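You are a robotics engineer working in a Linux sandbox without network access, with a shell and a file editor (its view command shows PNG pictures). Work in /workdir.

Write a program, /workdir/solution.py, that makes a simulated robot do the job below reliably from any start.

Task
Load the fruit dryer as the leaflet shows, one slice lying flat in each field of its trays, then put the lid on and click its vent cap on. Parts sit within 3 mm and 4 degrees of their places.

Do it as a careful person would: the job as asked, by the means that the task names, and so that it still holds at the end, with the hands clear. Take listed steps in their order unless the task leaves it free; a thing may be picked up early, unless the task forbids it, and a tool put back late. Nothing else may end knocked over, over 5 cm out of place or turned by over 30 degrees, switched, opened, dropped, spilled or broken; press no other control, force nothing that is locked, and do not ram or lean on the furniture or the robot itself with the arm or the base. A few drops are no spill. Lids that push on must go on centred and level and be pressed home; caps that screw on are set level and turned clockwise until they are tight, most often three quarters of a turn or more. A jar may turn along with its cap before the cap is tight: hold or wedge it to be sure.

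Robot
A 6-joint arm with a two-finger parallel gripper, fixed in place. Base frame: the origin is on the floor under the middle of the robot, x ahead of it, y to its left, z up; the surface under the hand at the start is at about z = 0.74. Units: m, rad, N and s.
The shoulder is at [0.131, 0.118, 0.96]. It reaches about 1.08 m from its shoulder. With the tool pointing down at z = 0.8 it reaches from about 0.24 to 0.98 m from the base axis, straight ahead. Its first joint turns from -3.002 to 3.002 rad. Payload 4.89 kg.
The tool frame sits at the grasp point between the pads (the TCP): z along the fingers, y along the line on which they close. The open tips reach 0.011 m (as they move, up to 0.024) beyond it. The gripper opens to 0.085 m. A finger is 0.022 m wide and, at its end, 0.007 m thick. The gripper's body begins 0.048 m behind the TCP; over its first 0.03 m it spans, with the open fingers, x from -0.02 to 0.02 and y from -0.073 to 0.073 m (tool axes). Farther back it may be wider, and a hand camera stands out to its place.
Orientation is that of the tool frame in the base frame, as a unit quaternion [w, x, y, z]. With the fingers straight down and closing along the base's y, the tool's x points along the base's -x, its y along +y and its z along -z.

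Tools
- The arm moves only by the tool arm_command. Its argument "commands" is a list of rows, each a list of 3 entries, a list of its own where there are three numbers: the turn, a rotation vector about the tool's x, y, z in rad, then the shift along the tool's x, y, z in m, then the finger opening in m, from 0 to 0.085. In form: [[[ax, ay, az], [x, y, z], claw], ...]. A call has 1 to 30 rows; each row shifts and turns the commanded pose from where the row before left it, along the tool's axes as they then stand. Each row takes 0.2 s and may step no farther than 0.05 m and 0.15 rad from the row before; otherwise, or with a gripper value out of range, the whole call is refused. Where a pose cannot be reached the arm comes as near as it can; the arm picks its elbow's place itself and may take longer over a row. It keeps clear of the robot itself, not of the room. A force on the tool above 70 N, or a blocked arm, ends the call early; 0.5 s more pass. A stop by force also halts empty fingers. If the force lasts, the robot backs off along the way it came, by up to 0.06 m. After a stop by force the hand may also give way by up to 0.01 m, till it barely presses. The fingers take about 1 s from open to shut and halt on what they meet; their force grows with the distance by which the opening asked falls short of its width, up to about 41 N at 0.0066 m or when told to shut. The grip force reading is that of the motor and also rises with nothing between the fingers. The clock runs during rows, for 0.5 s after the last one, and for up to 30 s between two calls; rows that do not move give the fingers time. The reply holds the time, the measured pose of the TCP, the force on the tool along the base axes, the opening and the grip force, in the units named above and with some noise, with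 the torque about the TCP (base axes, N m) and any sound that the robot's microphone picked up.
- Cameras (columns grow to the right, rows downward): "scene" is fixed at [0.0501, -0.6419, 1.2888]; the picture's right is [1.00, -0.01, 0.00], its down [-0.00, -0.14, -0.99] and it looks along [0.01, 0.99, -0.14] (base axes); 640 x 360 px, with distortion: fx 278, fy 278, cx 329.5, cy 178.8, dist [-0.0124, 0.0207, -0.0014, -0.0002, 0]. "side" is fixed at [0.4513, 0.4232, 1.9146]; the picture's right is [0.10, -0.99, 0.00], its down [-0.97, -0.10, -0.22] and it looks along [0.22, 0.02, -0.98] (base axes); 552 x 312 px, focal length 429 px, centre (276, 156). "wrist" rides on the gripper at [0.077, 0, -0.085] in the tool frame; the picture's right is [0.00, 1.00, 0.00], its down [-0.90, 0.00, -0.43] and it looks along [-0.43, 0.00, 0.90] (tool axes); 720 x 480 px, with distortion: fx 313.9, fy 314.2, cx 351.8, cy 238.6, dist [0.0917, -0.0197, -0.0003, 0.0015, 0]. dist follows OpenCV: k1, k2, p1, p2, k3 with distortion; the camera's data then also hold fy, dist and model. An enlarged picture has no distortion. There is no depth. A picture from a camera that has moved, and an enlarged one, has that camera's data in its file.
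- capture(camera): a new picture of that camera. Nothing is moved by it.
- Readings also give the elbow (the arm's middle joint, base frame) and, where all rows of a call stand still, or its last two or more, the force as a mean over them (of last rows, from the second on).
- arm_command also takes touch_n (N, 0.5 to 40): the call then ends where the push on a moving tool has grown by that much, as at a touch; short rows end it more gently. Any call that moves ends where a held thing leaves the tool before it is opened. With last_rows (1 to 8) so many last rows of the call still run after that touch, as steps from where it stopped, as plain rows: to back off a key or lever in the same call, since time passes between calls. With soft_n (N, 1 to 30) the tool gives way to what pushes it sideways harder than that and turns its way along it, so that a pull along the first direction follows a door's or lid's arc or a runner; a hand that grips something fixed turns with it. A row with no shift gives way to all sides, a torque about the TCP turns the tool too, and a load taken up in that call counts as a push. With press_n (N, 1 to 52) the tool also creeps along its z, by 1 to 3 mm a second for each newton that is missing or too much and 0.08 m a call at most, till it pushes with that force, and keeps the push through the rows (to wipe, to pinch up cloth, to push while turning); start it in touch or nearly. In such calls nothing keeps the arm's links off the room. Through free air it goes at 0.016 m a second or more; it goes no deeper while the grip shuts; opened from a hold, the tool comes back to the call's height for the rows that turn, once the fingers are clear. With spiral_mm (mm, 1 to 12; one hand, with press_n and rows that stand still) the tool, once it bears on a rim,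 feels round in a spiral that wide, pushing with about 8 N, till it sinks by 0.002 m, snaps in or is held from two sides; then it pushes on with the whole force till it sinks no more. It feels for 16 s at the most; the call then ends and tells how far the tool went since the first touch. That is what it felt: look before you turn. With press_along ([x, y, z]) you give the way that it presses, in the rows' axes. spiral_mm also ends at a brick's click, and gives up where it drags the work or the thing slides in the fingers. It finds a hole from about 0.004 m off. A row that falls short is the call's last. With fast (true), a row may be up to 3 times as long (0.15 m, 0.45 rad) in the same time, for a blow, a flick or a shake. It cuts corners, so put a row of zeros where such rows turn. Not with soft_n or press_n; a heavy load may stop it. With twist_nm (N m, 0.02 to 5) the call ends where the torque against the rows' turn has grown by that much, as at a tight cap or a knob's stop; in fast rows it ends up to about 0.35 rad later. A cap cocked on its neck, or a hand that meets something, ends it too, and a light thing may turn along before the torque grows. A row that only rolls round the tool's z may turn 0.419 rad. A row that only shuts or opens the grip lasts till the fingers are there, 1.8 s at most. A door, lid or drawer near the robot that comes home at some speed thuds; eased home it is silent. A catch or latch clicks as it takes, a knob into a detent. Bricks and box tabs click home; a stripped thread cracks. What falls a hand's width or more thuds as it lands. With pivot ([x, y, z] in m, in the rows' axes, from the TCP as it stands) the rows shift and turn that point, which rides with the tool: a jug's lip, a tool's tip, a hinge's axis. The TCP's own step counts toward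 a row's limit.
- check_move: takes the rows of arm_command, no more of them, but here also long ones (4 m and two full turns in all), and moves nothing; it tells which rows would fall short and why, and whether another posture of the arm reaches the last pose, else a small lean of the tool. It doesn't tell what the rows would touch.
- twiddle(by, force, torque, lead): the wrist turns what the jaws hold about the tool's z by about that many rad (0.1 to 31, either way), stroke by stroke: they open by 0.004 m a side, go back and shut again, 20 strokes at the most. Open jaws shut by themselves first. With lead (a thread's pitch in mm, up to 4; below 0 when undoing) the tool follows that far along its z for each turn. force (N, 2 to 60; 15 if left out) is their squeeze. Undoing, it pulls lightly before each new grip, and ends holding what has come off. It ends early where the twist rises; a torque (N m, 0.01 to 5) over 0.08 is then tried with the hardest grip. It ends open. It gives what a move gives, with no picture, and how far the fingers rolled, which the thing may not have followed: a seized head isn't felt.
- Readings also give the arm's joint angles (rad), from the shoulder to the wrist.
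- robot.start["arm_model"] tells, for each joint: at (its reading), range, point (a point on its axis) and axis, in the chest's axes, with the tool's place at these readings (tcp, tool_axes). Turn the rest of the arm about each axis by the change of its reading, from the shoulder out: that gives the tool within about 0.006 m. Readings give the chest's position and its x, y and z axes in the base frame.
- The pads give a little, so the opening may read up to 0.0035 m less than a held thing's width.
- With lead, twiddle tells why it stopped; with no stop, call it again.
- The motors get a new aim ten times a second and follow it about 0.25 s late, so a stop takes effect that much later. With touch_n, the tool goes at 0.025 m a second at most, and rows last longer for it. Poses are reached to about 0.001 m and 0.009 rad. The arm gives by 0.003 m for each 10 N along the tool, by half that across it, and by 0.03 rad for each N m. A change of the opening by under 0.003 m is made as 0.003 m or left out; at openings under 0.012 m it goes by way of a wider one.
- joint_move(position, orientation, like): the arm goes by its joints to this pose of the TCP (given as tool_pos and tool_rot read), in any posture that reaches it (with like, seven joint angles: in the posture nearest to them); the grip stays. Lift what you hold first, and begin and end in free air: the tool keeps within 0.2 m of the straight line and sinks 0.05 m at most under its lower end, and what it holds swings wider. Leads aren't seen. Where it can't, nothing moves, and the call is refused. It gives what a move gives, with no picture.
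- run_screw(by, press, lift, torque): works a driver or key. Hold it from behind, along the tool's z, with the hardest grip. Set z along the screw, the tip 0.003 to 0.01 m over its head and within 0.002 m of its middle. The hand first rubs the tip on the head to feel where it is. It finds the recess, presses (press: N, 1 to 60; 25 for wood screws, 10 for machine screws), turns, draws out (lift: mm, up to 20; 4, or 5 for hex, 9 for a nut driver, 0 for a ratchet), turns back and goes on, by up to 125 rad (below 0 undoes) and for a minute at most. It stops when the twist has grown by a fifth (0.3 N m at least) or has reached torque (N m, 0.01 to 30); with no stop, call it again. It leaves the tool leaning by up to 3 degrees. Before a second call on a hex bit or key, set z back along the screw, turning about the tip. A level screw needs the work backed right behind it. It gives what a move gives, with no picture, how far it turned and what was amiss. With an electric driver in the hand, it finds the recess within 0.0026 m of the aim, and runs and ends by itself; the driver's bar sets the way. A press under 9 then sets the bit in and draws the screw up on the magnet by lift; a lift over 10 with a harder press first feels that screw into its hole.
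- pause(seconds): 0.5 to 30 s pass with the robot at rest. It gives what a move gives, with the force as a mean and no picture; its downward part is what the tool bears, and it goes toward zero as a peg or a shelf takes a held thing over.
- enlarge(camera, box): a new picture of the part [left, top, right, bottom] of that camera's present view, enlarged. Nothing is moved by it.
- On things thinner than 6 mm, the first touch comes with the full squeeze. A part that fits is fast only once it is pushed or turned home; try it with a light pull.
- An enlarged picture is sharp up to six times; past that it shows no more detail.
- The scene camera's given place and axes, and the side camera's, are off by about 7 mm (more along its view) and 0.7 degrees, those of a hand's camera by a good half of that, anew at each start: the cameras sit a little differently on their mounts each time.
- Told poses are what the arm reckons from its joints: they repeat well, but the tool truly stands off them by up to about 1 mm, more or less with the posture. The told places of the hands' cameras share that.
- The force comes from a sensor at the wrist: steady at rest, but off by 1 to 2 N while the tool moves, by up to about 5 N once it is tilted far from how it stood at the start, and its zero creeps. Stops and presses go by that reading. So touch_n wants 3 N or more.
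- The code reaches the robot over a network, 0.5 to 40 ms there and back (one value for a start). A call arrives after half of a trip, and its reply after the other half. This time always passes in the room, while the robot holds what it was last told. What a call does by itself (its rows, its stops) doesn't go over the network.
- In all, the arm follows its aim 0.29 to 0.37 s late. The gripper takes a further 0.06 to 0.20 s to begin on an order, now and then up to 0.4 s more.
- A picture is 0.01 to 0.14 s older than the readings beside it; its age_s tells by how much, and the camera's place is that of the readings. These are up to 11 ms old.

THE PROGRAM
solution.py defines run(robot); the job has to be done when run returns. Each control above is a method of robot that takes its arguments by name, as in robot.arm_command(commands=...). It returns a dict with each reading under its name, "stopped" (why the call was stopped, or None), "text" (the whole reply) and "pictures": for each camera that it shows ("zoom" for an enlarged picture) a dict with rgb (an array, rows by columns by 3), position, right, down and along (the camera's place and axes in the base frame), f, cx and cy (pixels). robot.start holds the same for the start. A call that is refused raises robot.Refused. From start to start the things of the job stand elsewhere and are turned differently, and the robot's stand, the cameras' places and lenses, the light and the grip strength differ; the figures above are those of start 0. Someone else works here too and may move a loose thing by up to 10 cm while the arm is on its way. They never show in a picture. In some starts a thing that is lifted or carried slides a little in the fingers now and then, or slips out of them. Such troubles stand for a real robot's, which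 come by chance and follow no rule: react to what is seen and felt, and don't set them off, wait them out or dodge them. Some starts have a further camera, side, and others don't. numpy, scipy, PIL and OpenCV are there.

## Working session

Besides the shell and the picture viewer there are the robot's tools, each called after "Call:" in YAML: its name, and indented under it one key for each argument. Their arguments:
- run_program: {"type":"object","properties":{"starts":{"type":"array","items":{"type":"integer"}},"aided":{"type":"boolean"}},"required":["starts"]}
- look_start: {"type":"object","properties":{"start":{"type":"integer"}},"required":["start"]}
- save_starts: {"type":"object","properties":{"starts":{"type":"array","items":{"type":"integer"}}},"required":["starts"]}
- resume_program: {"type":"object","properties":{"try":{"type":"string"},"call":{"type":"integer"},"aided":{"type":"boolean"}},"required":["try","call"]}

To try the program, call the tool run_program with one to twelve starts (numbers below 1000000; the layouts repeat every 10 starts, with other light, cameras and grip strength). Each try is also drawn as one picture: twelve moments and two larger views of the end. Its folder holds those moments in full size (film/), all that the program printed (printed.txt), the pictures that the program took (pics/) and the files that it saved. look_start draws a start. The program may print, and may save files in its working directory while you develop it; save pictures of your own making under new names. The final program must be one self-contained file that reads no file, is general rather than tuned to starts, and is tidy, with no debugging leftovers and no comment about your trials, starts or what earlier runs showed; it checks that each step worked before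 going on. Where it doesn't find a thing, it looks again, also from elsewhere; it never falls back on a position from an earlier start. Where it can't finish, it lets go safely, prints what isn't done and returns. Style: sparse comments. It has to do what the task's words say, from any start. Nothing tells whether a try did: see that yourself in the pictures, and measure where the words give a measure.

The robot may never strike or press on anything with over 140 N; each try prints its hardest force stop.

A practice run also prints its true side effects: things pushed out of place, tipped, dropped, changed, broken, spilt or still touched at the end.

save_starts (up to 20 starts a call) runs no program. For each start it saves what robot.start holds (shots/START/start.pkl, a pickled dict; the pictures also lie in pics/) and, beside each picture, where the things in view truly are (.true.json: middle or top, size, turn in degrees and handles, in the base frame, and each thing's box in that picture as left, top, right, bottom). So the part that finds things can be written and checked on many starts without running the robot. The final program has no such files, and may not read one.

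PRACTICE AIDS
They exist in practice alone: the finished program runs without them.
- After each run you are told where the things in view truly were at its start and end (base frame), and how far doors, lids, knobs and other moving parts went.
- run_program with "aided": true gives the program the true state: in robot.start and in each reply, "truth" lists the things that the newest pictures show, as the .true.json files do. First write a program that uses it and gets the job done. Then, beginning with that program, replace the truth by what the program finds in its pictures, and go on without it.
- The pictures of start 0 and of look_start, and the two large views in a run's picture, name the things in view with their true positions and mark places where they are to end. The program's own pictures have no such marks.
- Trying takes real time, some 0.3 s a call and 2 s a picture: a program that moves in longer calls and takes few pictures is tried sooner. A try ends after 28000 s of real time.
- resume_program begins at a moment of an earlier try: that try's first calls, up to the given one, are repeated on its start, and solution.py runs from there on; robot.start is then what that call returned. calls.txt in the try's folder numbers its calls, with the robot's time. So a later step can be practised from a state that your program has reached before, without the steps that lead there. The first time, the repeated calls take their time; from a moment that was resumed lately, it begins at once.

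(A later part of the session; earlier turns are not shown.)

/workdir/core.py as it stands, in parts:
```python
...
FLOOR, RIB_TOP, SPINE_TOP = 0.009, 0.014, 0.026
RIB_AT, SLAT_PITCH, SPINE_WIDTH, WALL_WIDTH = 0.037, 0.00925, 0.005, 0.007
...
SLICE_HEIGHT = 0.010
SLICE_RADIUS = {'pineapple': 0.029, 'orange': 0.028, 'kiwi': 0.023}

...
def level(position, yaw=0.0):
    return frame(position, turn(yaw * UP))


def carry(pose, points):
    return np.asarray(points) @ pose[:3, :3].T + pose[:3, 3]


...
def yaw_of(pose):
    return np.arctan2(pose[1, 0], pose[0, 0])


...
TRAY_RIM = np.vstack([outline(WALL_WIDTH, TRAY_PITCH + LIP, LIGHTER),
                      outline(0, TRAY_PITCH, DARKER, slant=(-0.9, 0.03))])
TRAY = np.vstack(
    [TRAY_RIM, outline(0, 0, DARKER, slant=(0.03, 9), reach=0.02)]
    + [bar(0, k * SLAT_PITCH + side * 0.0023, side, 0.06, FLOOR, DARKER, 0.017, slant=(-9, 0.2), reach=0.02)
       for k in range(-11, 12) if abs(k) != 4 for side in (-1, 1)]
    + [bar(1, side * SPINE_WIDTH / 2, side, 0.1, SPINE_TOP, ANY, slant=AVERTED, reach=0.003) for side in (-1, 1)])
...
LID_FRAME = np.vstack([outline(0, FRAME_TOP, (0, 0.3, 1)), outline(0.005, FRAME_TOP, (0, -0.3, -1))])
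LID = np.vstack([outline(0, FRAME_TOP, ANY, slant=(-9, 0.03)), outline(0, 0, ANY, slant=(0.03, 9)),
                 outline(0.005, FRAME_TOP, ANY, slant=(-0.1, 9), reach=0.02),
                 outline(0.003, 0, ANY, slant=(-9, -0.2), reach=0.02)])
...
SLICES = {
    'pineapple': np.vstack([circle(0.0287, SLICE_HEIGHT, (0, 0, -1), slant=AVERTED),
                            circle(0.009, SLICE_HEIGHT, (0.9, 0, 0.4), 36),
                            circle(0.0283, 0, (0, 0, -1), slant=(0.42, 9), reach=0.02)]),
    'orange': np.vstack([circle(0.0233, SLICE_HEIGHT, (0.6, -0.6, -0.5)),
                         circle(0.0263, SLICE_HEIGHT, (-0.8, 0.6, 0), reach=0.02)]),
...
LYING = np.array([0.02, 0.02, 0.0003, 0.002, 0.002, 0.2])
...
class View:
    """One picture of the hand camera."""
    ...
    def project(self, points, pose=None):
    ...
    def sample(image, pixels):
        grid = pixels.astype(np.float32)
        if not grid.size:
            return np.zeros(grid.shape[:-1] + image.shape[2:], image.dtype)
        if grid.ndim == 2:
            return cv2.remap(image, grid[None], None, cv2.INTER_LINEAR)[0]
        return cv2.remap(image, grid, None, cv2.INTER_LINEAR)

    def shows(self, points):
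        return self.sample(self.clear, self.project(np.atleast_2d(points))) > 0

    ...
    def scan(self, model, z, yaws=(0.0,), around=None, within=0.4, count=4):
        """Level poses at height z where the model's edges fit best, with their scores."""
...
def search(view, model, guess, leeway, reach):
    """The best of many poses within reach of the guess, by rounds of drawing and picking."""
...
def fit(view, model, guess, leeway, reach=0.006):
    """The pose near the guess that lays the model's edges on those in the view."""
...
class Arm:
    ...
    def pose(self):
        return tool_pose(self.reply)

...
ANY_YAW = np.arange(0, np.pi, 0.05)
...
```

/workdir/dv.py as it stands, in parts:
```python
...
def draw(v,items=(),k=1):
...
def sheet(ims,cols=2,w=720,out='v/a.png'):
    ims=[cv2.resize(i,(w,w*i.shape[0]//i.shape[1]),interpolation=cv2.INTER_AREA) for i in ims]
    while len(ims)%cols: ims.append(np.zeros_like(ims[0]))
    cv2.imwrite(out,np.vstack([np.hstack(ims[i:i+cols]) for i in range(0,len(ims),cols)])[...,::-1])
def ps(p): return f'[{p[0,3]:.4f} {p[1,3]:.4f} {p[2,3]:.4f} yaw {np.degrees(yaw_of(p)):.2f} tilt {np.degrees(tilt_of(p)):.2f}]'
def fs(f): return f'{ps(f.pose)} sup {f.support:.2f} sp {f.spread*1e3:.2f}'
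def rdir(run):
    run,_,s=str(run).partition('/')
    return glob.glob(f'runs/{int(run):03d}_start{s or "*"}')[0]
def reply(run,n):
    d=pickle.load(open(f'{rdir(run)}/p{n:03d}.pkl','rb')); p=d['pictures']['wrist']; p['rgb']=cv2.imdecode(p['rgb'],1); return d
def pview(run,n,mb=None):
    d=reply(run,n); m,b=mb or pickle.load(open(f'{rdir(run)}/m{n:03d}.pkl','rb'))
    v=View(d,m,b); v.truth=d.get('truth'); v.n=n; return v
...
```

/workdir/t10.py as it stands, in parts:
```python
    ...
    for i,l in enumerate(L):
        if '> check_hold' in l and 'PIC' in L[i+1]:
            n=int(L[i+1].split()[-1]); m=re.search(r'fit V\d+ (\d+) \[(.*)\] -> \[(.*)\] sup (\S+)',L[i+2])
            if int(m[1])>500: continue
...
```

```bash
cd /workdir && for s in 0 2 3; do echo == $s; awk '/> survey/{f++} f==1' runs/013_start$s/log.txt | awk '/> stack_up/{exit} 1' | awk '/> note/{k=($NF=="tray"||$NF=="lid"||$NF=="cap")} k' | grep -v -E "> note|#|= \(\)" | cut -c1-170 | head -32; done; grep -n -A14 "> draw_near" runs/013_start3/log.txt | cut -c1-170 | head -40
```

```text
== 0
    fit V9 1134 [0.5621 0.7124 0.7388 y91.7 t0.0] -> [0.5624 0.7077 0.7388 y91.3 t0.0] sup 0.80 sp 0.29
    fit V9 1134 [0.7621 0.7224 0.7388 y91.7 t0.0] -> [0.7625 0.7166 0.7387 y91.1 t0.0] sup 0.57 sp 0.34
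    fit V9 1134 [0.5641 0.6184 0.7388 y91.7 t0.0] -> [0.5646 0.6150 0.7389 y91.4 t0.1] sup 0.41 sp 0.29
    fit V9 1134 [0.7421 0.1824 0.7388 y88.8 t0.0] -> [0.7409 0.1827 0.7384 y89.7 t0.1] sup 0.31 sp 0.22
  < note = ([0.5624 0.7077 0.7388 y91.3 t0.0])
    fit V9 956 [0.5661 0.4404 0.7388 y88.8 t0.0] -> [0.5670 0.4408 0.7391 y90.3 t0.1] sup 0.92 sp 0.16
  < note = ([0.5670 0.4408 0.7391 y90.3 t0.1])
    fit V9 120 [0.7121 0.2584 0.7388 y0.0 t0.0] -> [0.7084 0.2563 0.7388 y0.0 t0.0] sup 0.34 sp 0.18
    fit V9 120 [0.7521 0.0684 0.7388 y0.0 t0.0] -> [0.7540 0.0765 0.7388 y-0.0 t0.0] sup 0.18 sp 0.30
    fit V9 120 [0.8161 0.2144 0.7388 y0.0 t0.0] -> [0.8134 0.2104 0.7387 y-0.0 t0.0] sup 0.22 sp 0.36
    fit V9 120 [0.8161 0.1284 0.7388 y0.0 t0.0] -> [0.8095 0.1252 0.7388 y-0.0 t0.0] sup 0.22 sp 0.30
    fit V9 120 [0.5641 0.4464 0.7388 y0.0 t0.0] -> [0.5681 0.4435 0.7387 y-0.0 t0.0] sup 0.17 sp 0.35
    fit V9 120 [0.6181 0.2544 0.7388 y0.0 t0.0] -> [0.6197 0.2529 0.7386 y-0.0 t0.0] sup 0.33 sp 0.21
    fit V9 120 [1.0221 0.5764 0.7388 y0.0 t0.0] -> [1.0270 0.5842 0.7388 y0.0 t0.0] sup 0.12 sp 1.13
    fit V9 120 [0.9681 0.6184 0.7388 y0.0 t0.0] -> [0.9589 0.6204 0.7387 y0.0 t0.0] sup 0.16 sp 0.74
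    fit V9 120 [1.1201 0.4864 0.7388 y0.0 t0.0] -> [1.1212 0.4936 0.7388 y-0.0 t0.0] sup 0.17 sp 0.71
    fit V9 120 [0.4981 0.5464 0.7388 y0.0 t0.0] -> [0.5036 0.5426 0.7388 y0.0 t0.0] sup 0.14 sp 0.34
    fit V10 1134 [0.5818 0.1758 0.7388 y88.8 t0.0] -> [0.5811 0.1752 0.7391 y89.5 t0.0] sup 0.27 sp 0.14
    fit V10 1134 [0.7358 0.1738 0.7388 y88.8 t0.0] -> [0.7356 0.1740 0.7391 y89.5 t0.0] sup 0.31 sp 0.31
    fit V10 1134 [0.9718 0.3558 0.7388 y88.8 t0.0] -> [0.9654 0.3622 0.7386 y89.3 t0.2] sup 0.38 sp 0.45
    fit V10 1134 [0.6618 0.1758 0.7388 y88.8 t0.0] -> [0.6605 0.1747 0.7392 y88.9 t0.1] sup 0.19 sp 0.28
    fit V10 956 [0.5678 0.4418 0.7388 y88.8 t0.0] -> [0.5676 0.4415 0.7387 y90.0 t0.0] sup 0.91 sp 0.27
  < note = ([0.5676 0.4415 0.7387 y90.0 t0.0])
    fit V10 120 [0.7158 0.2638 0.7388 y0.0 t0.0] -> [0.7151 0.2644 0.7387 y-0.0 t0.0] sup 0.62 sp 0.33
    fit V10 120 [0.6278 0.1798 0.7388 y0.0 t0.0] -> [0.6266 0.1814 0.7388 y-0.0 t0.0] sup 0.40 sp 0.20
    fit V10 120 [0.6258 0.0918 0.7388 y0.0 t0.0] -> [0.6260 0.0898 0.7388 y0.0 t0.0] sup 0.38 sp 0.20
    fit V10 120 [0.8178 0.2198 0.7388 y0.0 t0.0] -> [0.8119 0.2200 0.7387 y0.0 t0.0] sup 0.30 sp 0.45
    fit V10 120 [0.8178 0.1338 0.7388 y0.0 t0.0] -> [0.8117 0.1360 0.7387 y-0.0 t0.0] sup 0.20 sp 0.48
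    fit V10 120 [0.5858 0.2858 0.7388 y0.0 t0.0] -> [0.5837 0.2814 0.7388 y0.0 t0.0] sup 0.28 sp 0.27
    fit V10 120 [0.7518 0.0678 0.7388 y0.0 t0.0] -> [0.7514 0.0648 0.7388 y0.0 t0.0] sup 0.31 sp 0.34
    fit V10 120 [0.5078 0.2878 0.7388 y0.0 t0.0] -> [0.5019 0.2817 0.7387 y0.0 t0.0] sup 0.12 sp 0.35
    fit V10 120 [0.5018 0.5518 0.7388 y0.0 t0.0] -> [0.5031 0.5408 0.7388 y-0.0 t0.0] sup 0.17 sp 0.43
== 2
    fit V9 1134 [0.5652 0.7105 0.7403 y85.9 t0.0] -> [0.5657 0.7072 0.7400 y84.7 t0.0] sup 0.59 sp 0.29
    fit V9 1134 [0.5572 0.6185 0.7403 y85.9 t0.0] -> [0.5573 0.6150 0.7401 y84.7 t0.0] sup 0.40 sp 0.29
    fit V9 1134 [0.7852 0.7225 0.7403 y91.7 t0.0] -> [0.7824 0.7264 0.7405 y93.0 t0.1] sup 0.36 sp 0.35
    fit V9 1134 [0.7512 0.1745 0.7403 y94.5 t0.0] -> [0.7516 0.1730 0.7399 y93.6 t0.2] sup 0.32 sp 0.24
    fit V9 120 [0.7152 0.2445 0.7403 y0.0 t0.0] -> [0.7144 0.2435 0.7404 y0.0 t0.0] sup 0.40 sp 0.18
    fit V9 120 [0.7692 0.0585 0.7403 y0.0 t0.0] -> [0.7714 0.0628 0.7404 y-0.0 t0.0] sup 0.19 sp 0.36
    fit V9 120 [0.8292 0.1225 0.7403 y0.0 t0.0] -> [0.8251 0.1190 0.7403 y-0.0 t0.0] sup 0.26 sp 0.32
    fit V9 120 [0.8252 0.2085 0.7403 y0.0 t0.0] -> [0.8228 0.2043 0.7403 y-0.0 t0.0] sup 0.23 sp 0.36
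    fit V9 120 [0.9752 0.6325 0.7403 y0.0 t0.0] -> [0.9694 0.6386 0.7403 y0.0 t0.0] sup 0.11 sp 1.12
    fit V9 120 [1.0232 0.5905 0.7403 y0.0 t0.0] -> [1.0239 0.5981 0.7403 y0.0 t0.0] sup 0.12 sp 1.12
    fit V9 120 [0.8232 0.2805 0.7403 y0.0 t0.0] -> [0.8157 0.2819 0.7403 y-0.0 t0.0] sup 0.24 sp 0.34
    fit V9 120 [0.5632 0.4445 0.7403 y0.0 t0.0] -> [0.5677 0.4392 0.7403 y-0.0 t0.0] sup 0.16 sp 0.34
    fit V9 120 [0.8692 0.3565 0.7403 y0.0 t0.0] -> [0.8602 0.3561 0.7403 y0.0 t0.0] sup 0.22 sp 0.32
    fit V9 120 [0.8212 0.2905 0.7403 y0.0 t0.0] -> [0.8145 0.2885 0.7403 y-0.0 t0.0] sup 0.17 sp 0.39
    fit V10 1134 [0.5913 0.1563 0.7403 y94.5 t0.0] -> [0.5922 0.1550 0.7408 y93.8 t0.0] sup 0.26 sp 0.24
    fit V10 1134 [0.7453 0.1643 0.7403 y94.5 t0.0] -> [0.7460 0.1643 0.7405 y93.4 t0.0] sup 0.36 sp 0.31
    fit V10 1134 [0.6713 0.1603 0.7403 y94.5 t0.0] -> [0.6730 0.1600 0.7407 y93.6 t0.0] sup 0.28 sp 0.27
    fit V10 956 [0.5673 0.4383 0.7403 y88.8 t0.0] -> [0.5681 0.4395 0.7402 y90.0 t0.0] sup 0.95 sp 0.27
  < note = ([0.5681 0.4395 0.7402 y90.0 t0.0])
    fit V10 120 [0.7193 0.2523 0.7403 y0.0 t0.0] -> [0.7193 0.2504 0.7403 y-0.0 t0.0] sup 0.57 sp 0.32
    fit V10 120 [0.6393 0.1603 0.7403 y0.0 t0.0] -> [0.6385 0.1571 0.7404 y0.0 t0.0] sup 0.41 sp 0.20
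    fit V10 120 [0.6433 0.0723 0.7403 y0.0 t0.0] -> [0.6427 0.0714 0.7404 y0.0 t0.0] sup 0.42 sp 0.20
    fit V10 120 [0.8233 0.2103 0.7403 y0.0 t0.0] -> [0.8184 0.2116 0.7403 y0.0 t0.0] sup 0.32 sp 0.43
    fit V10 120 [0.8313 0.1283 0.7403 y0.0 t0.0] -> [0.8258 0.1276 0.7403 y0.0 t0.0] sup 0.20 sp 0.48
    fit V10 120 [0.7713 0.0603 0.7403 y0.0 t0.0] -> [0.7736 0.0553 0.7403 y-0.0 t0.0] sup 0.24 sp 0.40
    fit V10 120 [0.5893 0.2643 0.7403 y0.0 t0.0] -> [0.5860 0.2605 0.7403 y0.0 t0.0] sup 0.31 sp 0.26
    fit V10 120 [0.5113 0.2603 0.7403 y0.0 t0.0] -> [0.5118 0.2549 0.7403 y-0.0 t0.0] sup 0.18 sp 0.34
    fit V10 120 [0.7013 0.4283 0.7403 y0.0 t0.0] -> [0.7099 0.4238 0.7403 y0.0 t0.0] sup 0.20 sp 0.46
    fit V10 120 [0.6913 0.4303 0.7403 y0.0 t0.0] -> [0.6929 0.4392 0.7403 y0.0 t0.0] sup 0.18 sp 0.91
    fit V11 1134 [0.5676 0.7102 0.7403 y85.9 t0.0] -> [0.5663 0.7068 0.7403 y84.5 t0.0] sup 0.41 sp 0.33
    fit V11 1134 [0.7856 0.7202 0.7403 y94.5 t0.0] -> [0.7837 0.7176 0.7402 y92.9 t0.0] sup 0.33 sp 0.46
    fit V11 1134 [0.5576 0.6202 0.7403 y83.1 t0.0] -> [0.5576 0.6154 0.7403 y84.6 t0.0] sup 0.41 sp 0.33
== 3
    fit V9 1134 [0.5856 0.7255 0.7393 y88.8 t0.0] -> [0.5843 0.7210 0.7393 y89.1 t0.0] sup 0.64 sp 0.30
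    fit V9 1134 [0.7796 0.7175 0.7393 y94.5 t0.0] -> [0.7783 0.7131 0.7392 y96.1 t0.0] sup 0.96 sp 0.32
    fit V9 1134 [0.5836 0.6315 0.7393 y88.8 t0.0] -> [0.5831 0.6376 0.7393 y89.1 t0.0] sup 0.41 sp 0.29
    fit V9 1134 [0.6056 0.4975 0.7393 y88.8 t0.0] -> [0.6048 0.4943 0.7393 y89.7 t0.0] sup 0.26 sp 0.27
  < note = ([0.5843 0.7210 0.7393 y89.1 t0.0] [0.7783 0.7131 0.7392 y96.1 t0.0])
    fit V9 956 [0.5696 0.4415 0.7393 y91.7 t0.0] -> [0.5703 0.4413 0.7394 y91.1 t0.0] sup 0.99 sp 0.15
  < note = ([0.5703 0.4413 0.7394 y91.1 t0.0])
    fit V9 120 [0.7836 0.1275 0.7393 y0.0 t0.0] -> [0.7787 0.1233 0.7393 y0.0 t0.0] sup 0.26 sp 0.28
    fit V9 120 [0.7836 0.2135 0.7393 y0.0 t0.0] -> [0.7826 0.2081 0.7393 y-0.0 t0.0] sup 0.26 sp 0.33
    fit V9 120 [0.6776 0.2575 0.7393 y0.0 t0.0] -> [0.6801 0.2575 0.7394 y0.0 t0.0] sup 0.33 sp 0.18
    fit V9 120 [0.9596 0.5055 0.7393 y0.0 t0.0] -> [0.9550 0.5112 0.7393 y0.0 t0.0] sup 0.11 sp 0.98
    fit V9 120 [1.0016 0.4495 0.7393 y0.0 t0.0] -> [0.9912 0.4521 0.7393 y0.0 t0.0] sup 0.13 sp 0.73
    fit V9 120 [0.4996 0.5455 0.7393 y0.0 t0.0] -> [0.5057 0.5389 0.7393 y-0.0 t0.0] sup 0.17 sp 0.29
    fit V9 120 [0.5676 0.4455 0.7393 y0.0 t0.0] -> [0.5711 0.4430 0.7393 y0.0 t0.0] sup 0.17 sp 0.34
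    fit V9 120 [0.8596 0.5695 0.7393 y0.0 t0.0] -> [0.8525 0.5629 0.7393 y-0.0 t0.0] sup 0.26 sp 0.41
    fit V9 120 [0.9616 0.4955 0.7393 y0.0 t0.0] -> [0.9707 0.4974 0.7393 y-0.0 t0.0] sup 0.14 sp 0.74
    fit V9 120 [0.7856 0.2875 0.7393 y0.0 t0.0] -> [0.7794 0.2866 0.7393 y-0.0 t0.0] sup 0.13 sp 0.49
    fit V10 1134 [0.5512 0.1718 0.7393 y88.8 t0.0] -> [0.5507 0.1719 0.7397 y89.9 t0.0] sup 0.30 sp 0.13
    fit V10 1134 [0.7052 0.1718 0.7393 y88.8 t0.0] -> [0.7048 0.1717 0.7397 y89.7 t0.0] sup 0.34 sp 0.30
    fit V10 1134 [0.9492 0.0698 0.7393 y0.0 t0.0] -> [0.9428 0.0695 0.7392 y-0.5 t0.2] sup 0.68 sp 0.47
    fit V10 1134 [0.9706 0.0692 0.7391 y-0.5 t0.2] -> [0.9725 0.0690 0.7391 y-0.8 t0.2] sup 0.40 sp 0.46
    fit V10 1134 [0.5352 0.4018 0.7393 y88.8 t0.0] -> [0.5363 0.4000 0.7395 y90.1 t0.0] sup 0.22 sp 0.25
  < note = ([0.9428 0.0695 0.7392 y-0.5 t0.2])
    fit V10 956 [0.5692 0.4418 0.7393 y91.7 t0.0] -> [0.5703 0.4413 0.7392 y90.9 t0.0] sup 0.74 sp 0.26
  < note = ([0.5703 0.4413 0.7392 y90.9 t0.0])
    fit V10 120 [0.6812 0.2618 0.7393 y0.0 t0.0] -> [0.6817 0.2614 0.7393 y-0.0 t0.0] sup 0.72 sp 0.26
    fit V10 120 [0.5952 0.1758 0.7393 y0.0 t0.0] -> [0.5934 0.1781 0.7394 y-0.0 t0.0] sup 0.34 sp 0.19
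    fit V10 120 [0.7852 0.1318 0.7393 y0.0 t0.0] -> [0.7777 0.1328 0.7393 y0.0 t0.0] sup 0.26 sp 0.39
    fit V10 120 [0.7852 0.2178 0.7393 y0.0 t0.0] -> [0.7770 0.2183 0.7393 y-0.0 t0.0] sup 0.28 sp 0.39
    fit V10 120 [0.5952 0.0878 0.7393 y0.0 t0.0] -> [0.5929 0.0864 0.7394 y0.0 t0.0] sup 0.34 sp 0.19
    fit V10 120 [0.5112 0.1738 0.7393 y0.0 t0.0] -> [0.5159 0.1746 0.7393 y-0.0 t0.0] sup 0.19 sp 0.24
    fit V10 120 [0.5512 0.2818 0.7393 y0.0 t0.0] -> [0.5495 0.2775 0.7393 y0.0 t0.0] sup 0.26 sp 0.27
918:  > draw_near  [0.7780 0.7132 0.7391 y96.0 t0.1]
919-    #149 t283.6 n7 [0.7371, 0.676, 0.9408] F [1.2, -0.5, -0.4] w 0.0852 0.0
920-    #150 PIC 46
921-    fit V46 1134 [0.7780 0.7132 0.7391 y96.0 t0.1] -> [0.7781 0.7136 0.7388 y96.0 t0.2] sup 0.97 sp 0.12
922-  ! draw_near Mishap('there is no room to draw the tray near')
923-! stack_up Mishap('there is no room to draw the tray near')
924-> let_go 
925-  #151 t285.5 n1 [0.7371, 0.6759, 0.9407] F [0.8, -0.8, -0.6] w 0.0852 0.0
926-  #152 t286.4 n1 [0.7371, 0.6759, 0.9407] F [1.0, -0.8, -0.7] w 0.0852 0.1
927-> stack_up  tray
928-  > view_stack 
929-    #153 t288.4 n7 [0.7868, 0.4434, 0.9804] F [0.0, 0.0, 0.1] w 0.0852 0.0
930-    #154 PIC 47
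931-    > follow_stack  V47
932-      fit V47 1134 [0.7572 0.4421 0.7973 y-87.3 t0.0] -> [0.7572 0.4423 0.7971 y-87.3 t0.0] sup 0.72 sp 0.09
--
938:  > draw_near  [0.7780 0.7132 0.7391 y96.0 t0.1]
939-    #155 t290.7 n7 [0.7369, 0.6758, 0.9403] F [0.5, 0.1, -0.4] w 0.0852 0.1
940-    #156 PIC 48
941-    fit V48 1134 [0.7780 0.7132 0.7391 y96.0 t0.1] -> [0.7781 0.7134 0.7388 y96.0 t0.1] sup 0.95 sp 0.12
942-  ! draw_near Mishap('there is no room to draw the tray near')
943-! stack_up Mishap('there is no room to draw the tray near')
944-> let_go 
945-  #157 t292.7 n1 [0.7372, 0.6755, 0.9404] F [0.5, 0.0, -0.3] w 0.0852 0.1
946-  #158 t293.6 n1 [0.7372, 0.6755, 0.9404] F [0.8, 0.2, -0.7] w 0.0852 0.0
947-> stack_up  tray
948-  > view_stack 
949-    #159 t295.6 n7 [0.7866, 0.4435, 0.9805] F [0.1, 0.1, -0.3] w 0.0852 0.0
950-    #160 PIC 49
951-    > follow_stack  V49
952-      fit V49 1134 [0.7572 0.4423 0.7973 y-87.3 t0.0] -> [0.7573 0.4422 0.7972 y-87.3 t0.0] sup 0.77 sp 0.09
--
958:  > draw_near  [0.7780 0.7132 0.7391 y96.0 t0.1]
959-    #161 t297.8 n7 [0.7369, 0.676, 0.941] F [0.8, -0.1, -0.3] w 0.0852 0.1
960-    #162 PIC 50
961-    fit V50 1134 [0.7780 0.7132 0.7391 y96.0 t0.1] -> [0.7781 0.7134 0.7388 y96.0 t0.1] sup 0.97 sp 0.12
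962-  ! draw_near Mishap('there is no room to draw the tray near')
963-! stack_up Mishap('there is no room to draw the tray near')
964-> let_go 
965-  #163 t299.8 n1 [0.7371, 0.6758, 0.9412] F [0.9, -0.3, -0.4] w 0.0852 0.0
```

```bash
cd /workdir && cat > t11.py <<'E'
from dv import *
ims=[]
for run,n in (('13/0',11),('13/0',12),('13/2',11),('13/2',12),('13/3',11),('13/3',12)):
    v=pview(run,n)
    t=max([x for x in v.truth if 'tray' in x['name']],key=lambda x:x['centre'][0])
    g=level((*t['centre'][:2],.74),np.radians(t['yaw']))
    f=fit(v,TRAY,g,LYING); print(run,n,t['centre'],fs(f),[(round(s,2),ps(p)) for s,p in v.scan(TRAY_RIM,.74,ANY_YAW)])
    ims.append(draw(v,[(TRAY,f.pose)]))
sheet(ims)
E
python t11.py
```

```text
13/0 11 [0.763, 0.716, 0.756] [0.7611 0.7140 0.7399 yaw -89.25 tilt 0.08] sup 0.32 sp 0.43 [(np.float64(0.85), '[0.5632 0.7073 0.7400 yaw 91.67 tilt 0.00]'), (np.float64(0.53), '[0.7212 0.7153 0.7400 yaw 91.67 tilt 0.00]'), (np.float64(0.5), '[0.5612 0.7773 0.7400 yaw 91.67 tilt 0.00]'), (np.float64(0.49), '[0.5652 0.6193 0.7400 yaw 91.67 tilt 0.00]')]
13/0 12 [0.763, 0.716, 0.756] [0.7630 0.7162 0.7397 yaw -89.01 tilt 0.04] sup 0.53 sp 0.30 [(np.float64(0.92), '[0.5638 0.7069 0.7400 yaw 91.67 tilt 0.00]'), (np.float64(0.76), '[0.7638 0.7169 0.7400 yaw 91.67 tilt 0.00]'), (np.float64(0.53), '[0.5618 0.7909 0.7400 yaw 91.67 tilt 0.00]'), (np.float64(0.5), '[0.5658 0.6309 0.7400 yaw 91.67 tilt 0.00]')]
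13/2 11 [0.782, 0.718, 0.756] [0.7840 0.7178 0.7399 yaw -87.12 tilt 0.04] sup 0.33 sp 0.46 [(np.float64(0.81), '[0.5677 0.7103 0.7400 yaw 85.94 tilt 0.00]'), (np.float64(0.68), '[0.7877 0.7203 0.7400 yaw 94.54 tilt 0.00]'), (np.float64(0.48), '[0.5577 0.6203 0.7400 yaw 83.08 tilt 0.00]'), (np.float64(0.46), '[0.5737 0.7803 0.7400 yaw 85.94 tilt 0.00]')]
13/2 12 [0.782, 0.718, 0.756] [0.7841 0.7179 0.7400 yaw -86.95 tilt 0.02] sup 0.52 sp 0.31 [(np.float64(0.87), '[0.5676 0.7082 0.7400 yaw 85.94 tilt 0.00]'), (np.float64(0.73), '[0.7856 0.7182 0.7400 yaw 91.67 tilt 0.00]'), (np.float64(0.47), '[0.5596 0.6322 0.7400 yaw 83.08 tilt 0.00]'), (np.float64(0.46), '[0.5756 0.7902 0.7400 yaw 83.08 tilt 0.00]')]
13/3 11 [0.778, 0.713, 0.756] [0.7786 0.7125 0.7398 yaw -84.17 tilt 0.09] sup 0.41 sp 0.49 [(np.float64(0.83), '[0.5873 0.7221 0.7400 yaw 88.81 tilt 0.00]'), (np.float64(0.58), '[0.7813 0.7161 0.7400 yaw 97.40 tilt 0.00]'), (np.float64(0.52), '[0.5893 0.7921 0.7400 yaw 88.81 tilt 0.00]'), (np.float64(0.5), '[0.5853 0.6321 0.7400 yaw 88.81 tilt 0.00]')]
13/3 12 [0.778, 0.713, 0.756] [0.7777 0.7132 0.7396 yaw -84.03 tilt 0.07] sup 0.65 sp 0.32 [(np.float64(0.92), '[0.5858 0.7213 0.7400 yaw 88.81 tilt 0.00]'), (np.float64(0.76), '[0.7798 0.7133 0.7400 yaw 94.54 tilt 0.00]'), (np.float64(0.5), '[0.5878 0.8033 0.7400 yaw 88.81 tilt 0.00]'), (np.float64(0.5), '[0.5838 0.6453 0.7400 yaw 88.81 tilt 0.00]')]
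```

View /workdir/v/a.png

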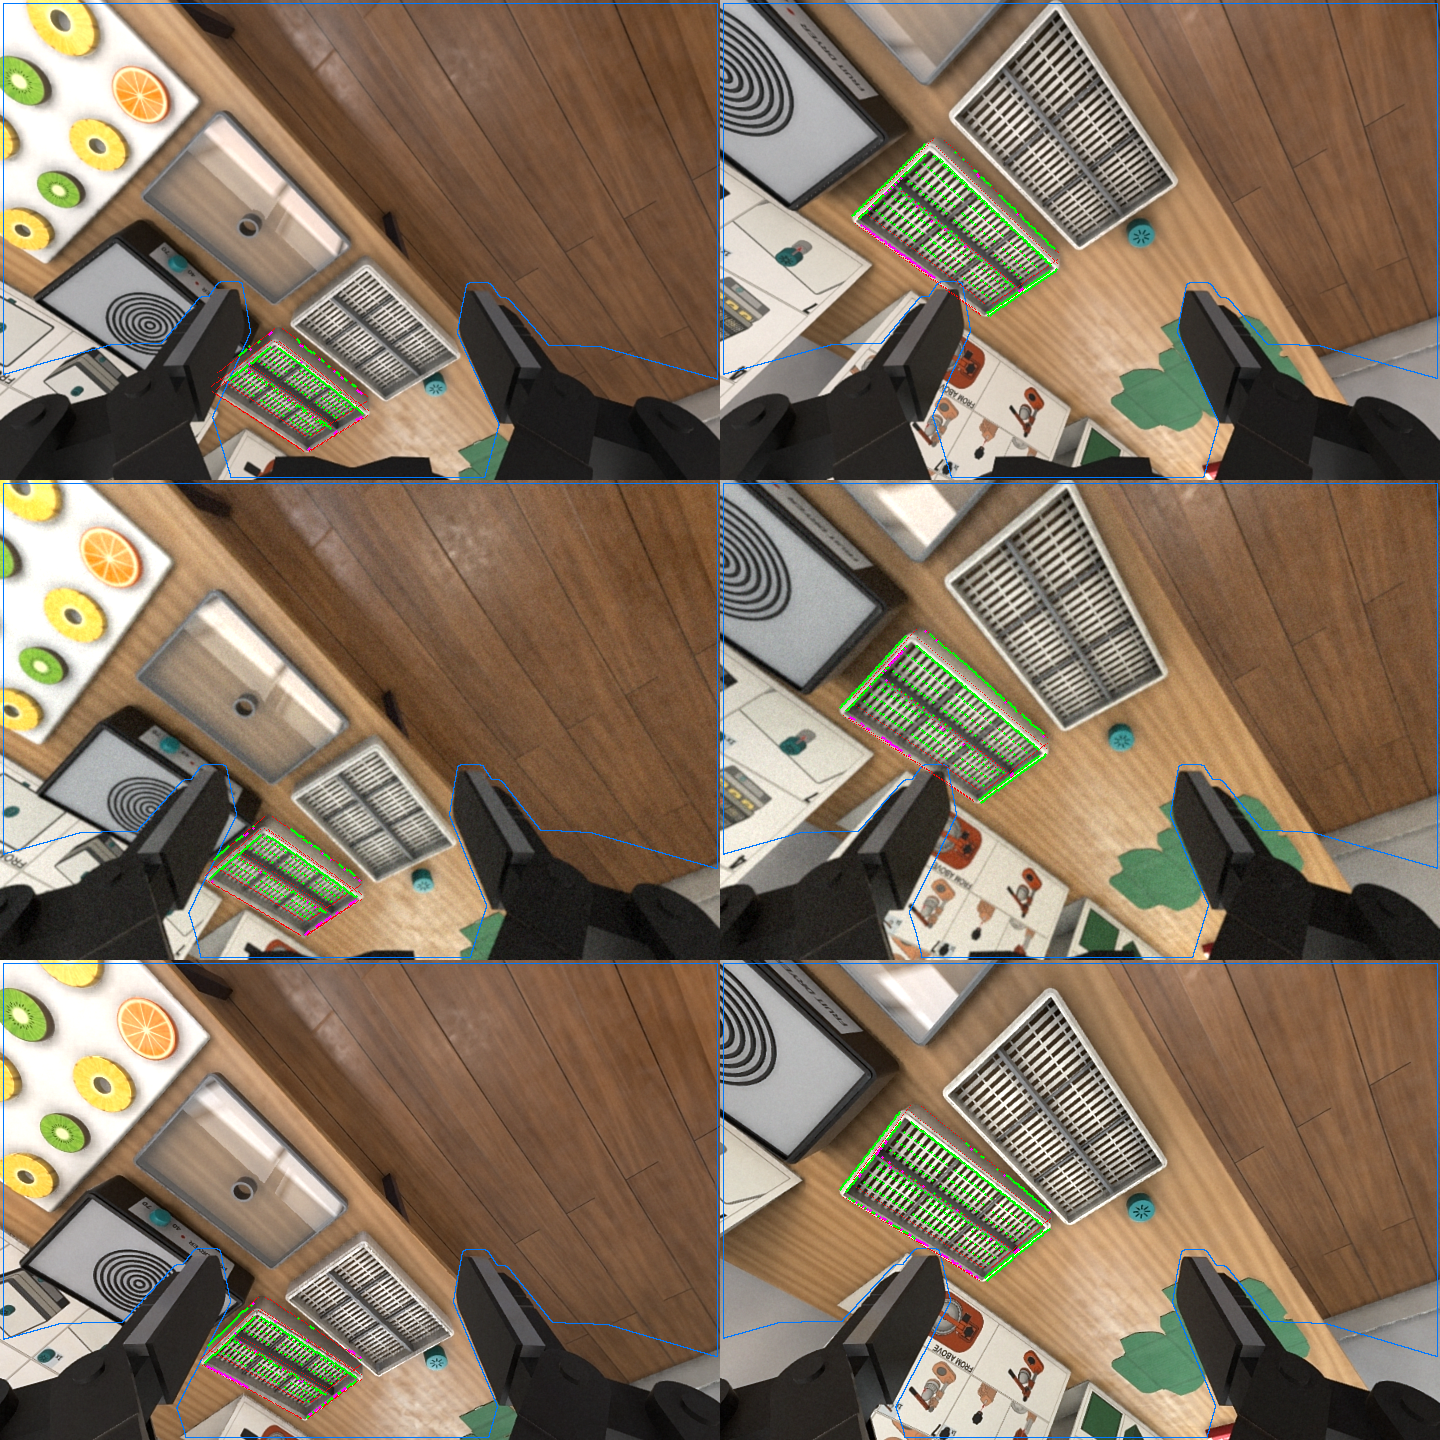

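```bash
cd /workdir && cat t2.py; grep -E "^  > note|^  < note" runs/013_start3/log.txt | head -60 | grep -B1 "= (\[" | grep -v '^--' | paste - - | grep -E "tray|lid|cap" | cut -c1-200; cat > t12.py <<'E'
from dv import *
def slatted(view,pose):
    pts=np.array([(k*SLAT_PITCH,y,FLOOR) for k in range(-10,11) if abs(k)!=4 for y in np.linspace(-.06,.06,13) if abs(y)>.015])
    a,b,c=(view.sample(view.lab,view.project(carry(pose,pts+(d,0,0))))[:,0] for d in (0,SLAT_PITCH/2,-SLAT_PITCH/2))
    ok=view.shows(carry(pose,pts))
    return ((a>np.maximum(b,c)+2)[ok].mean() if ok.any() else 0), ok.mean()
for run in ('13/0','13/1','13/2','13/3'):
    for n in range(8,13):
        v=pview(run,n+1) if False else pview(run,n)
        tr=[x for x in v.truth if 'tray' in x['name']]
        for s,g in v.scan(TRAY_RIM,.74,ANY_YAW):
            if s<.35: continue
            f=fit(v,TRAY,g,LYING)
            e=min([np.hypot(*(np.array(x['centre'][:2])-f.pose[:2,3])) for x in tr],default=9)
            print(run,n,f'scan {s:.2f} sup {f.support:.2f} err {e*1e3:5.0f} slat %.2f seen %.2f'%slatted(v,f.pose), 'TRUE' if e<.02 else '')
E
python t12.py | sort -k11 -n | awk '{print}' | grep -v "slat 0.[01]. seen .... $"
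```

```text
from dv import *
class FA:
    def reaches(s,*a): return True
    def drawn_in(s,p): return p
    def travel(s,*a): pass
def fake(run,first):
    b=Bench(None,FA()); it=iter(range(first,999)); b.capture=lambda: reply(run,next(it)); return b
if __name__=='__main__':
    of=core.fit
    def f2(*a,**k):
        r=of(*a,**k); print(fs(r)); return r
    core.fit=f2
    for first in (1,7):
        b=fake(10,first); t=time.time(); b.find_base(); print(b.mount[:3,3],turn_vector(b.mount[:3,:3]),ps(b.base),b.balance,time.time()-t)
    print(np.load('c0.npy'))
    v=pview(10,1,(b.mount,b.balance))
    for k in KINDS:
        t=time.time(); r=b.note(v,k); print(k,[ps(p) for p in r],time.time()-t)
  > note  V9 tray	  < note = ([0.5843 0.7210 0.7393 y89.1 t0.0] [0.7783 0.7131 0.7392 y96.1 t0.0])
  > note  V9 lid	  < note = ([0.5703 0.4413 0.7394 y91.1 t0.0])
  > note  V10 tray	  < note = ([0.9428 0.0695 0.7392 y-0.5 t0.2])
  > note  V10 lid	  < note = ([0.5703 0.4413 0.7392 y90.9 t0.0])
  > note  V11 tray	  < note = ([0.5854 0.7203 0.7392 y89.1 t0.0])
  > note  V11 lid	  < note = ([0.5704 0.4411 0.7392 y90.9 t0.1] [0.5944 0.6723 0.7392 y89.3 t0.1])
  > note  V12 tray	  < note = ([0.5844 0.7209 0.7392 y89.1 t0.0] [0.7780 0.7132 0.7391 y96.0 t0.1])
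  > note  V12 lid	  < note = ([0.5558 0.7646 0.7389 y-0.7 t0.1])
  > note  V12 cap	  < note = ([0.5725 0.8859 0.7393 y-0.0 t0.0])
13/0 11 scan 0.49 sup 0.18 err    84 slat 0.60 seen 1.00 
13/0 11 scan 0.50 sup 0.23 err    74 slat 0.73 seen 1.00 
13/0 11 scan 0.53 sup 0.38 err    48 slat 0.34 seen 1.00 
13/0 11 scan 0.85 sup 0.43 err     2 slat 1.00 seen 1.00 TRUE
13/0 12 scan 0.50 sup 0.46 err    73 slat 0.74 seen 0.93 
13/0 12 scan 0.53 sup 0.38 err    84 slat 0.67 seen 1.00 
13/0 12 scan 0.76 sup 0.53 err     0 slat 1.00 seen 1.00 TRUE
13/0 12 scan 0.92 sup 1.00 err     1 slat 1.00 seen 1.00 TRUE
13/0 8 scan 0.38 sup 0.47 err    74 slat 0.91 seen 0.53 
13/0 8 scan 0.54 sup 0.38 err    93 slat 0.51 seen 1.00 
13/0 8 scan 0.55 sup 0.97 err     1 slat 0.95 seen 0.89 TRUE
13/0 9 scan 0.50 sup 0.42 err    82 slat 0.50 seen 1.00 
13/0 9 scan 0.50 sup 0.55 err     1 slat 0.95 seen 0.65 TRUE
13/0 9 scan 0.62 sup 0.78 err     2 slat 0.95 seen 0.97 TRUE
13/1 11 scan 0.49 sup 0.35 err    91 slat 0.53 seen 1.00 
13/1 11 scan 0.50 sup 0.30 err    75 slat 0.76 seen 0.97 
13/1 11 scan 0.58 sup 0.32 err     1 slat 0.88 seen 1.00 TRUE
13/1 11 scan 0.77 sup 0.67 err     1 slat 1.00 seen 1.00 TRUE
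13/1 12 scan 0.47 sup 0.39 err    74 slat 0.72 seen 0.95 
13/1 12 scan 0.50 sup 0.30 err    83 slat 0.68 seen 1.00 
13/1 12 scan 0.77 sup 0.96 err     1 slat 1.00 seen 1.00 TRUE
13/1 12 scan 0.92 sup 1.00 err     0 slat 0.99 seen 1.00 TRUE
13/1 8 scan 0.41 sup 0.45 err    75 slat 0.82 seen 0.65 
13/1 8 scan 0.46 sup 0.39 err    92 slat 0.45 seen 1.00 
13/1 8 scan 0.59 sup 0.97 err     1 slat 0.91 seen 0.94 TRUE
13/1 9 scan 0.42 sup 0.43 err    83 slat 0.47 seen 1.00 
13/1 9 scan 0.56 sup 0.53 err    10 slat 0.86 seen 0.89 TRUE
13/1 9 scan 0.57 sup 0.57 err     1 slat 0.97 seen 0.63 TRUE
13/2 11 scan 0.46 sup 0.37 err    74 slat 0.74 seen 1.00 
13/2 11 scan 0.48 sup 0.40 err    93 slat 0.55 seen 1.00 
13/2 11 scan 0.68 sup 0.33 err     2 slat 0.90 seen 1.00 TRUE
13/2 11 scan 0.81 sup 0.41 err     2 slat 0.98 seen 1.00 TRUE
13/2 12 scan 0.46 sup 0.38 err    83 slat 0.68 seen 1.00 
13/2 12 scan 0.47 sup 0.47 err    75 slat 0.78 seen 0.91 
13/2 12 scan 0.73 sup 0.52 err     2 slat 1.00 seen 1.00 TRUE
13/2 12 scan 0.87 sup 0.99 err     2 slat 1.00 seen 1.00 TRUE
13/2 8 scan 0.42 sup 0.48 err    74 slat 0.98 seen 0.62 
13/2 8 scan 0.43 sup 0.34 err   157 slat 0.35 seen 1.00 
13/2 8 scan 0.49 sup 0.33 err    83 slat 0.58 seen 1.00 
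13/2 8 scan 0.57 sup 0.89 err     0 slat 1.00 seen 0.95 TRUE
13/2 9 scan 0.45 sup 0.51 err     1 slat 0.95 seen 0.64 TRUE
13/2 9 scan 0.48 sup 0.40 err    93 slat 0.43 seen 1.00 
13/2 9 scan 0.61 sup 0.62 err     1 slat 0.95 seen 0.98 TRUE
13/3 11 scan 0.50 sup 0.37 err    92 slat 0.53 seen 1.00 
13/3 11 scan 0.52 sup 0.25 err    75 slat 0.74 seen 1.00 
13/3 11 scan 0.58 sup 0.40 err     1 slat 0.89 seen 1.00 TRUE
13/3 11 scan 0.83 sup 0.68 err     0 slat 0.99 seen 1.00 TRUE
13/3 12 scan 0.50 sup 0.32 err    73 slat 0.70 seen 0.98 
13/3 12 scan 0.50 sup 0.32 err    84 slat 0.68 seen 1.00 
13/3 12 scan 0.76 sup 0.65 err     0 slat 1.00 seen 1.00 TRUE
13/3 12 scan 0.92 sup 1.00 err     1 slat 1.00 seen 1.00 TRUE
13/3 8 scan 0.36 sup 0.46 err    74 slat 0.91 seen 0.52 
13/3 8 scan 0.51 sup 1.00 err     0 slat 0.91 seen 0.89 TRUE
13/3 8 scan 0.52 sup 0.40 err    92 slat 0.48 seen 1.00 
13/3 9 scan 0.47 sup 0.41 err    83 slat 0.49 seen 1.00 
13/3 9 scan 0.48 sup 0.89 err     0 slat 0.89 seen 0.66 TRUE
13/3 9 scan 0.65 sup 0.64 err     1 slat 0.94 seen 0.98 TRUE
```

```bash
cd /workdir && cat > t12.py <<'E'
from dv import *
def busy(view,pose):
    pts=carry(pose,np.array([(x,y,0.008) for x in np.linspace(-.095,.095,24) for y in np.linspace(-.06,.06,16)]))
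    px=view.project(pts[view.shows(pts)])
    return np.median(np.hypot(*(view.sample(s,px)[:,0] for s in view.slopes))) if len(px) else 9
for run in ('13/0','13/1','13/2','13/3'):
    for n in range(8,15):
        v=pview(run,n)
        tr=[x for x in v.truth if 'lid' in x['name']]
        for s,g in v.scan(LID_FRAME,.74,ANY_YAW):
            if s<.25: continue
            f=fit(v,LID,g,LYING)
            e=min([np.hypot(*(np.array(x['centre'][:2])-f.pose[:2,3])) for x in tr],default=9)
            if f.support>.45 or e<.02: print(run,n,f'scan {s:.2f} sup {f.support:.2f} err {e*1e3:5.0f} busy {busy(v,f.pose):.2f}', 'TRUE' if e<.02 else ps(f.pose))
E
python t12.py
```

```text
13/0 9 scan 0.37 sup 0.88 err     1 busy 0.29 TRUE
13/0 9 scan 0.29 sup 0.48 err   109 busy 0.57 [0.5664 0.5492 0.7400 yaw 90.54 tilt 0.04]
13/0 10 scan 0.50 sup 0.77 err     1 busy 0.33 TRUE
13/0 11 scan 0.42 sup 0.91 err     3 busy 0.63 TRUE
13/0 12 scan 0.30 sup 0.54 err   266 busy 8.56 [0.5669 0.7057 0.7402 yaw 91.56 tilt 0.05]
13/0 12 scan 0.29 sup 0.46 err   229 busy 4.27 [0.6821 0.6385 0.7398 yaw 0.94 tilt 0.05]
13/0 12 scan 0.28 sup 0.50 err   328 busy 6.43 [0.6799 0.7479 0.7399 yaw 1.33 tilt 0.04]
13/1 9 scan 0.39 sup 1.00 err     0 busy 0.38 TRUE
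13/1 9 scan 0.28 sup 0.62 err   198 busy 1.57 [0.5706 0.6376 0.7402 yaw 0.21 tilt 0.17]
13/1 9 scan 0.26 sup 0.51 err   304 busy 0.97 [0.7209 0.1777 0.7402 yaw 91.42 tilt 0.07]
13/1 10 scan 0.50 sup 0.98 err     1 busy 0.40 TRUE
13/1 11 scan 0.47 sup 0.97 err     1 busy 0.70 TRUE
13/1 11 scan 0.28 sup 0.80 err   232 busy 5.56 [0.5632 0.6723 0.7400 yaw 90.98 tilt 0.04]
13/1 11 scan 0.28 sup 0.53 err   109 busy 1.21 [0.5665 0.5493 0.7400 yaw 91.23 tilt 0.03]
13/1 12 scan 0.29 sup 0.82 err   327 busy 6.74 [0.5224 0.7635 0.7400 yaw 0.41 tilt 0.05]
13/1 12 scan 0.27 sup 0.62 err   346 busy 7.85 [0.7882 0.7069 0.7399 yaw 80.90 tilt 0.02]
13/2 9 scan 0.34 sup 0.47 err     2 busy 0.39 TRUE
13/2 10 scan 0.49 sup 0.98 err     0 busy 0.40 TRUE
13/2 11 scan 0.46 sup 0.96 err     1 busy 0.78 TRUE
13/2 12 scan 0.28 sup 0.77 err   315 busy 5.46 [0.5401 0.7536 0.7399 yaw 174.66 tilt 0.06]
13/3 9 scan 0.38 sup 0.98 err     0 busy 0.30 TRUE
13/3 10 scan 0.48 sup 0.69 err     0 busy 0.39 TRUE
13/3 11 scan 0.46 sup 0.98 err     0 busy 0.57 TRUE
13/3 11 scan 0.37 sup 0.66 err   232 busy 6.11 [0.5940 0.6717 0.7399 yaw 89.29 tilt 0.11]
13/3 11 scan 0.35 sup 0.64 err   304 busy 6.83 [0.5948 0.7442 0.7401 yaw 89.16 tilt 0.08]
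13/3 11 scan 0.29 sup 0.52 err    70 busy 0.85 [0.6069 0.3818 0.7399 yaw -0.13 tilt 0.05]
13/3 12 scan 0.41 sup 0.69 err   324 busy 7.63 [0.5564 0.7643 0.7397 yaw -0.23 tilt 0.07]
13/3 12 scan 0.38 sup 0.58 err   240 busy 10.59 [0.5880 0.6799 0.7405 yaw 89.01 tilt 0.11]
13/3 12 scan 0.29 sup 0.79 err   408 busy 5.36 [0.8242 0.7606 0.7399 yaw 6.15 tilt 0.05]
```

```bash
cd /workdir && cat > t13.py <<'E'
import re,sys
from dv import *
def P(s):
    w=s.split(); return level([float(w[0]),float(w[1]),float(w[2])],np.radians(float(w[3][1:])))
for run in sys.argv[1:]:
    L=open(rdir(run)+'/log.txt').read().split('\n')
    for i,l in enumerate(L):
        if '> check_hold' in l and 'PIC' in L[i+1]:
            n=int(L[i+1].split()[-1]); m=re.search(r'fit V\d+ (\d+) \[(.*)\] -> \[(.*)\] sup (\S+)',L[i+2])
            if int(m[1])>500: continue
            v=pview(run,n); g=P(m[2]); d=reply(run,n)
            t=min([x for x in d['truth'] if 'slice' in x['name'] or 'ring' in x['name']],key=lambda x:np.linalg.norm(np.array(x['centre'])-g[:3,3]))
            fruit=t['name'].split()[0]; tc=np.array(t['centre'])-[0,0,.005]; g[2,3]=tc[2]
            o=f"{run} {n} {fruit[:4]} w {d['width']*1e3:.1f}"
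            for sq in (1,.98,.96,.94):
                M=SLICES[fruit].copy(); M[:,1]*=sq
                f=fit(v,M,g,np.array([.005,.005,.0001,.01,.01,.0001]),.01)
                o+=f" | {f.support:.2f} {((f.pose[:3,3]-tc)*1e3).round(1)}"
            print(o)
E
python t13.py 13/0 13/1 13/2 | cut -c1-200
cat > t14.py <<'E'
from dv import *
ims=[]
for run,n,fruit in (('13/0',20,'pineapple'),('13/0',33,'pineapple'),('13/1',52,'orange'),('14/1',8,'kiwi')):
    d=reply(run,n)
    v=pview(run,n) if run[:2]=='13' else View(d,np.eye(4),np.ones(3))
    t=min([x for x in d['truth'] if fruit in x['name']],key=lambda x:np.linalg.norm(np.array(x['centre'])-v.tool[:3,3]))
    g=level(np.array(t['centre'])-[0,0,.005],yaw_of(v.tool))
    f=fit(v,SLICES[fruit],g,np.array([.005,.005,.0001,.01,.01,.0001]),.01)
    ims.append(draw(v,[(SLICES[fruit],f.pose)],2)[400:880,360:1080])
sheet(ims)
E
python t14.py
```

```text
13/0 20 pine w 55.9 | 0.51 [-1.1 -0.2 -0.1] | 0.72 [-1.2 -0.1 -0.1] | 0.91 [-1.1 -0.1 -0.1] | 1.00 [-1.1 -0.2 -0. ]
13/0 23 pine w 55.9 | 0.48 [-1.  -0.5 -0.1] | 0.70 [-1.1 -0.5 -0.1] | 0.90 [-1.  -0.5 -0.1] | 0.93 [-1.  -0.5 -0. ]
13/0 26 pine w 55.9 | 0.50 [-1.1  0.6 -0.1] | 0.62 [-1.   0.5 -0.1] | 0.84 [-0.9  0.4 -0.1] | 0.82 [-0.8  0.3 -0. ]
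13/0 29 pine w 55.1 | 0.49 [-1.7  0.3 -0.1] | 0.62 [-1.6  0.2 -0.1] | 0.84 [-1.5  0.1 -0.1] | 0.84 [-1.5  0.  -0. ]
13/0 33 pine w 55.9 | 0.46 [-0.5 -0.4 -0.1] | 0.57 [-0.6 -0.4 -0.1] | 0.74 [-0.6 -0.3 -0.1] | 0.85 [-0.7 -0.3 -0.1]
13/0 37 pine w 55.5 | 0.47 [-0.5 -0.7 -0.1] | 0.63 [-0.4 -0.8 -0.1] | 0.78 [-0.4 -0.8 -0.1] | 0.81 [-0.4 -0.9 -0.1]
13/0 42 pine w 54.7 | 0.49 [-0.3  0.4 -0. ] | 0.76 [-0.2  0.3 -0. ] | 0.81 [-0.2  0.3 -0. ] | 0.80 [-0.2  0.3  0. ]
13/1 20 pine w 56.3 | 0.73 [ 0.7  0.6 -0. ] | 0.89 [ 0.8  0.5 -0. ] | 1.00 [0.9 0.5 0. ] | 0.92 [0.8 0.5 0.1]
13/1 24 pine w 55.7 | 0.80 [ 1.2  1.4 -0. ] | 0.84 [1.3 1.3 0. ] | 0.89 [1.4 1.2 0.1] | 0.82 [1.4 1.2 0.1]
13/1 28 pine w 55.0 | 0.80 [ 0.7  1.2 -0. ] | 0.84 [0.8 1.1 0. ] | 0.85 [0.9 1.  0.1] | 0.85 [1.  0.9 0.1]
13/1 31 pine w 56.0 | 0.73 [ 1.3  1.4 -0. ] | 0.84 [ 1.4  1.4 -0. ] | 0.83 [1.3 1.4 0.1] | 0.77 [1.3 1.5 0.1]
13/1 35 pine w 56.0 | 0.63 [ 0.5  0.8 -0. ] | 0.75 [ 0.5  0.8 -0. ] | 0.79 [0.5 0.8 0. ] | 0.83 [0.6 0.8 0.1]
13/1 39 pine w 56.3 | 0.64 [0.7 0.5 0. ] | 0.77 [0.7 0.4 0. ] | 0.78 [0.8 0.4 0. ] | 0.78 [0.8 0.3 0.1]
13/1 48 oran w 53.1 | 0.50 [ 1.3  1.7 -0.1] | 0.96 [ 1.5  1.5 -0.1] | 0.90 [1.3 1.4 0.1] | 0.39 [1.3 1.3 0.1]
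13/1 52 oran w 53.1 | 0.41 [ 1.1  2.  -0.1] | 0.87 [ 1.5  1.7 -0.1] | 0.93 [1.3 1.6 0. ] | 0.50 [1.4 1.4 0.1]
13/1 56 oran w 53.1 | 0.42 [ 0.7  1.6 -0.1] | 0.83 [ 0.9  1.5 -0.1] | 0.90 [0.8 1.4 0.1] | 0.49 [0.9 1.3 0.1]
13/2 20 pine w 56.4 | 0.53 [ 0.4 -0.4 -0. ] | 0.85 [ 0.4 -0.5 -0. ] | 1.00 [ 0.5 -0.5 -0. ] | 1.00 [ 0.5 -0.5  0.1]
13/2 23 pine w 56.4 | 0.59 [-0.1 -0.2 -0. ] | 0.89 [-0.  -0.2 -0. ] | 0.97 [ 0.  -0.2  0. ] | 0.96 [ 0.  -0.2  0.1]
13/2 27 pine w 55.9 | 0.57 [-0.4 -0.6 -0. ] | 0.84 [-0.2 -0.7 -0. ] | 0.81 [-0.1 -0.8 -0. ] | 0.81 [-0.1 -0.9  0. ]
13/2 31 pine w 54.9 | 0.66 [-0.4 -0.  -0.1] | 0.82 [-0.3 -0.  -0. ] | 0.85 [-0.2 -0.1  0. ] | 0.82 [-0.2 -0.1  0.1]
13/2 36 pine w 55.9 | 0.49 [ 0.6 -0.2 -0. ] | 0.73 [ 0.5 -0.1 -0. ] | 0.84 [ 0.5 -0.   0. ] | 0.79 [0.4 0.  0.1]
13/2 40 pine w 55.9 | 0.44 [ 0.2 -0.2 -0. ] | 0.66 [ 0.1 -0.1 -0. ] | 0.84 [ 0.  0. -0.] | 0.82 [-0.   0.1  0. ]
13/2 45 pine w 55.9 | 0.53 [ 0. -0. -0.] | 0.68 [ 0. -0.  0.] | 0.76 [0. 0. 0.] | 0.74 [0. 0. 0.]
13/2 48 pine w 55.6 | 0.46 [-0.1 -0.2 -0. ] | 0.69 [-0.2 -0.1 -0. ] | 0.77 [-0.2 -0.  -0. ] | 0.78 [-0.2 -0.1  0. ]
13/2 53 pine w 54.9 | 0.57 [-0.1 -0.3 -0. ] | 0.67 [-0.  -0.3 -0. ] | 0.78 [ 0.  -0.3  0. ] | 0.80 [ 0.  -0.4  0. ]
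```

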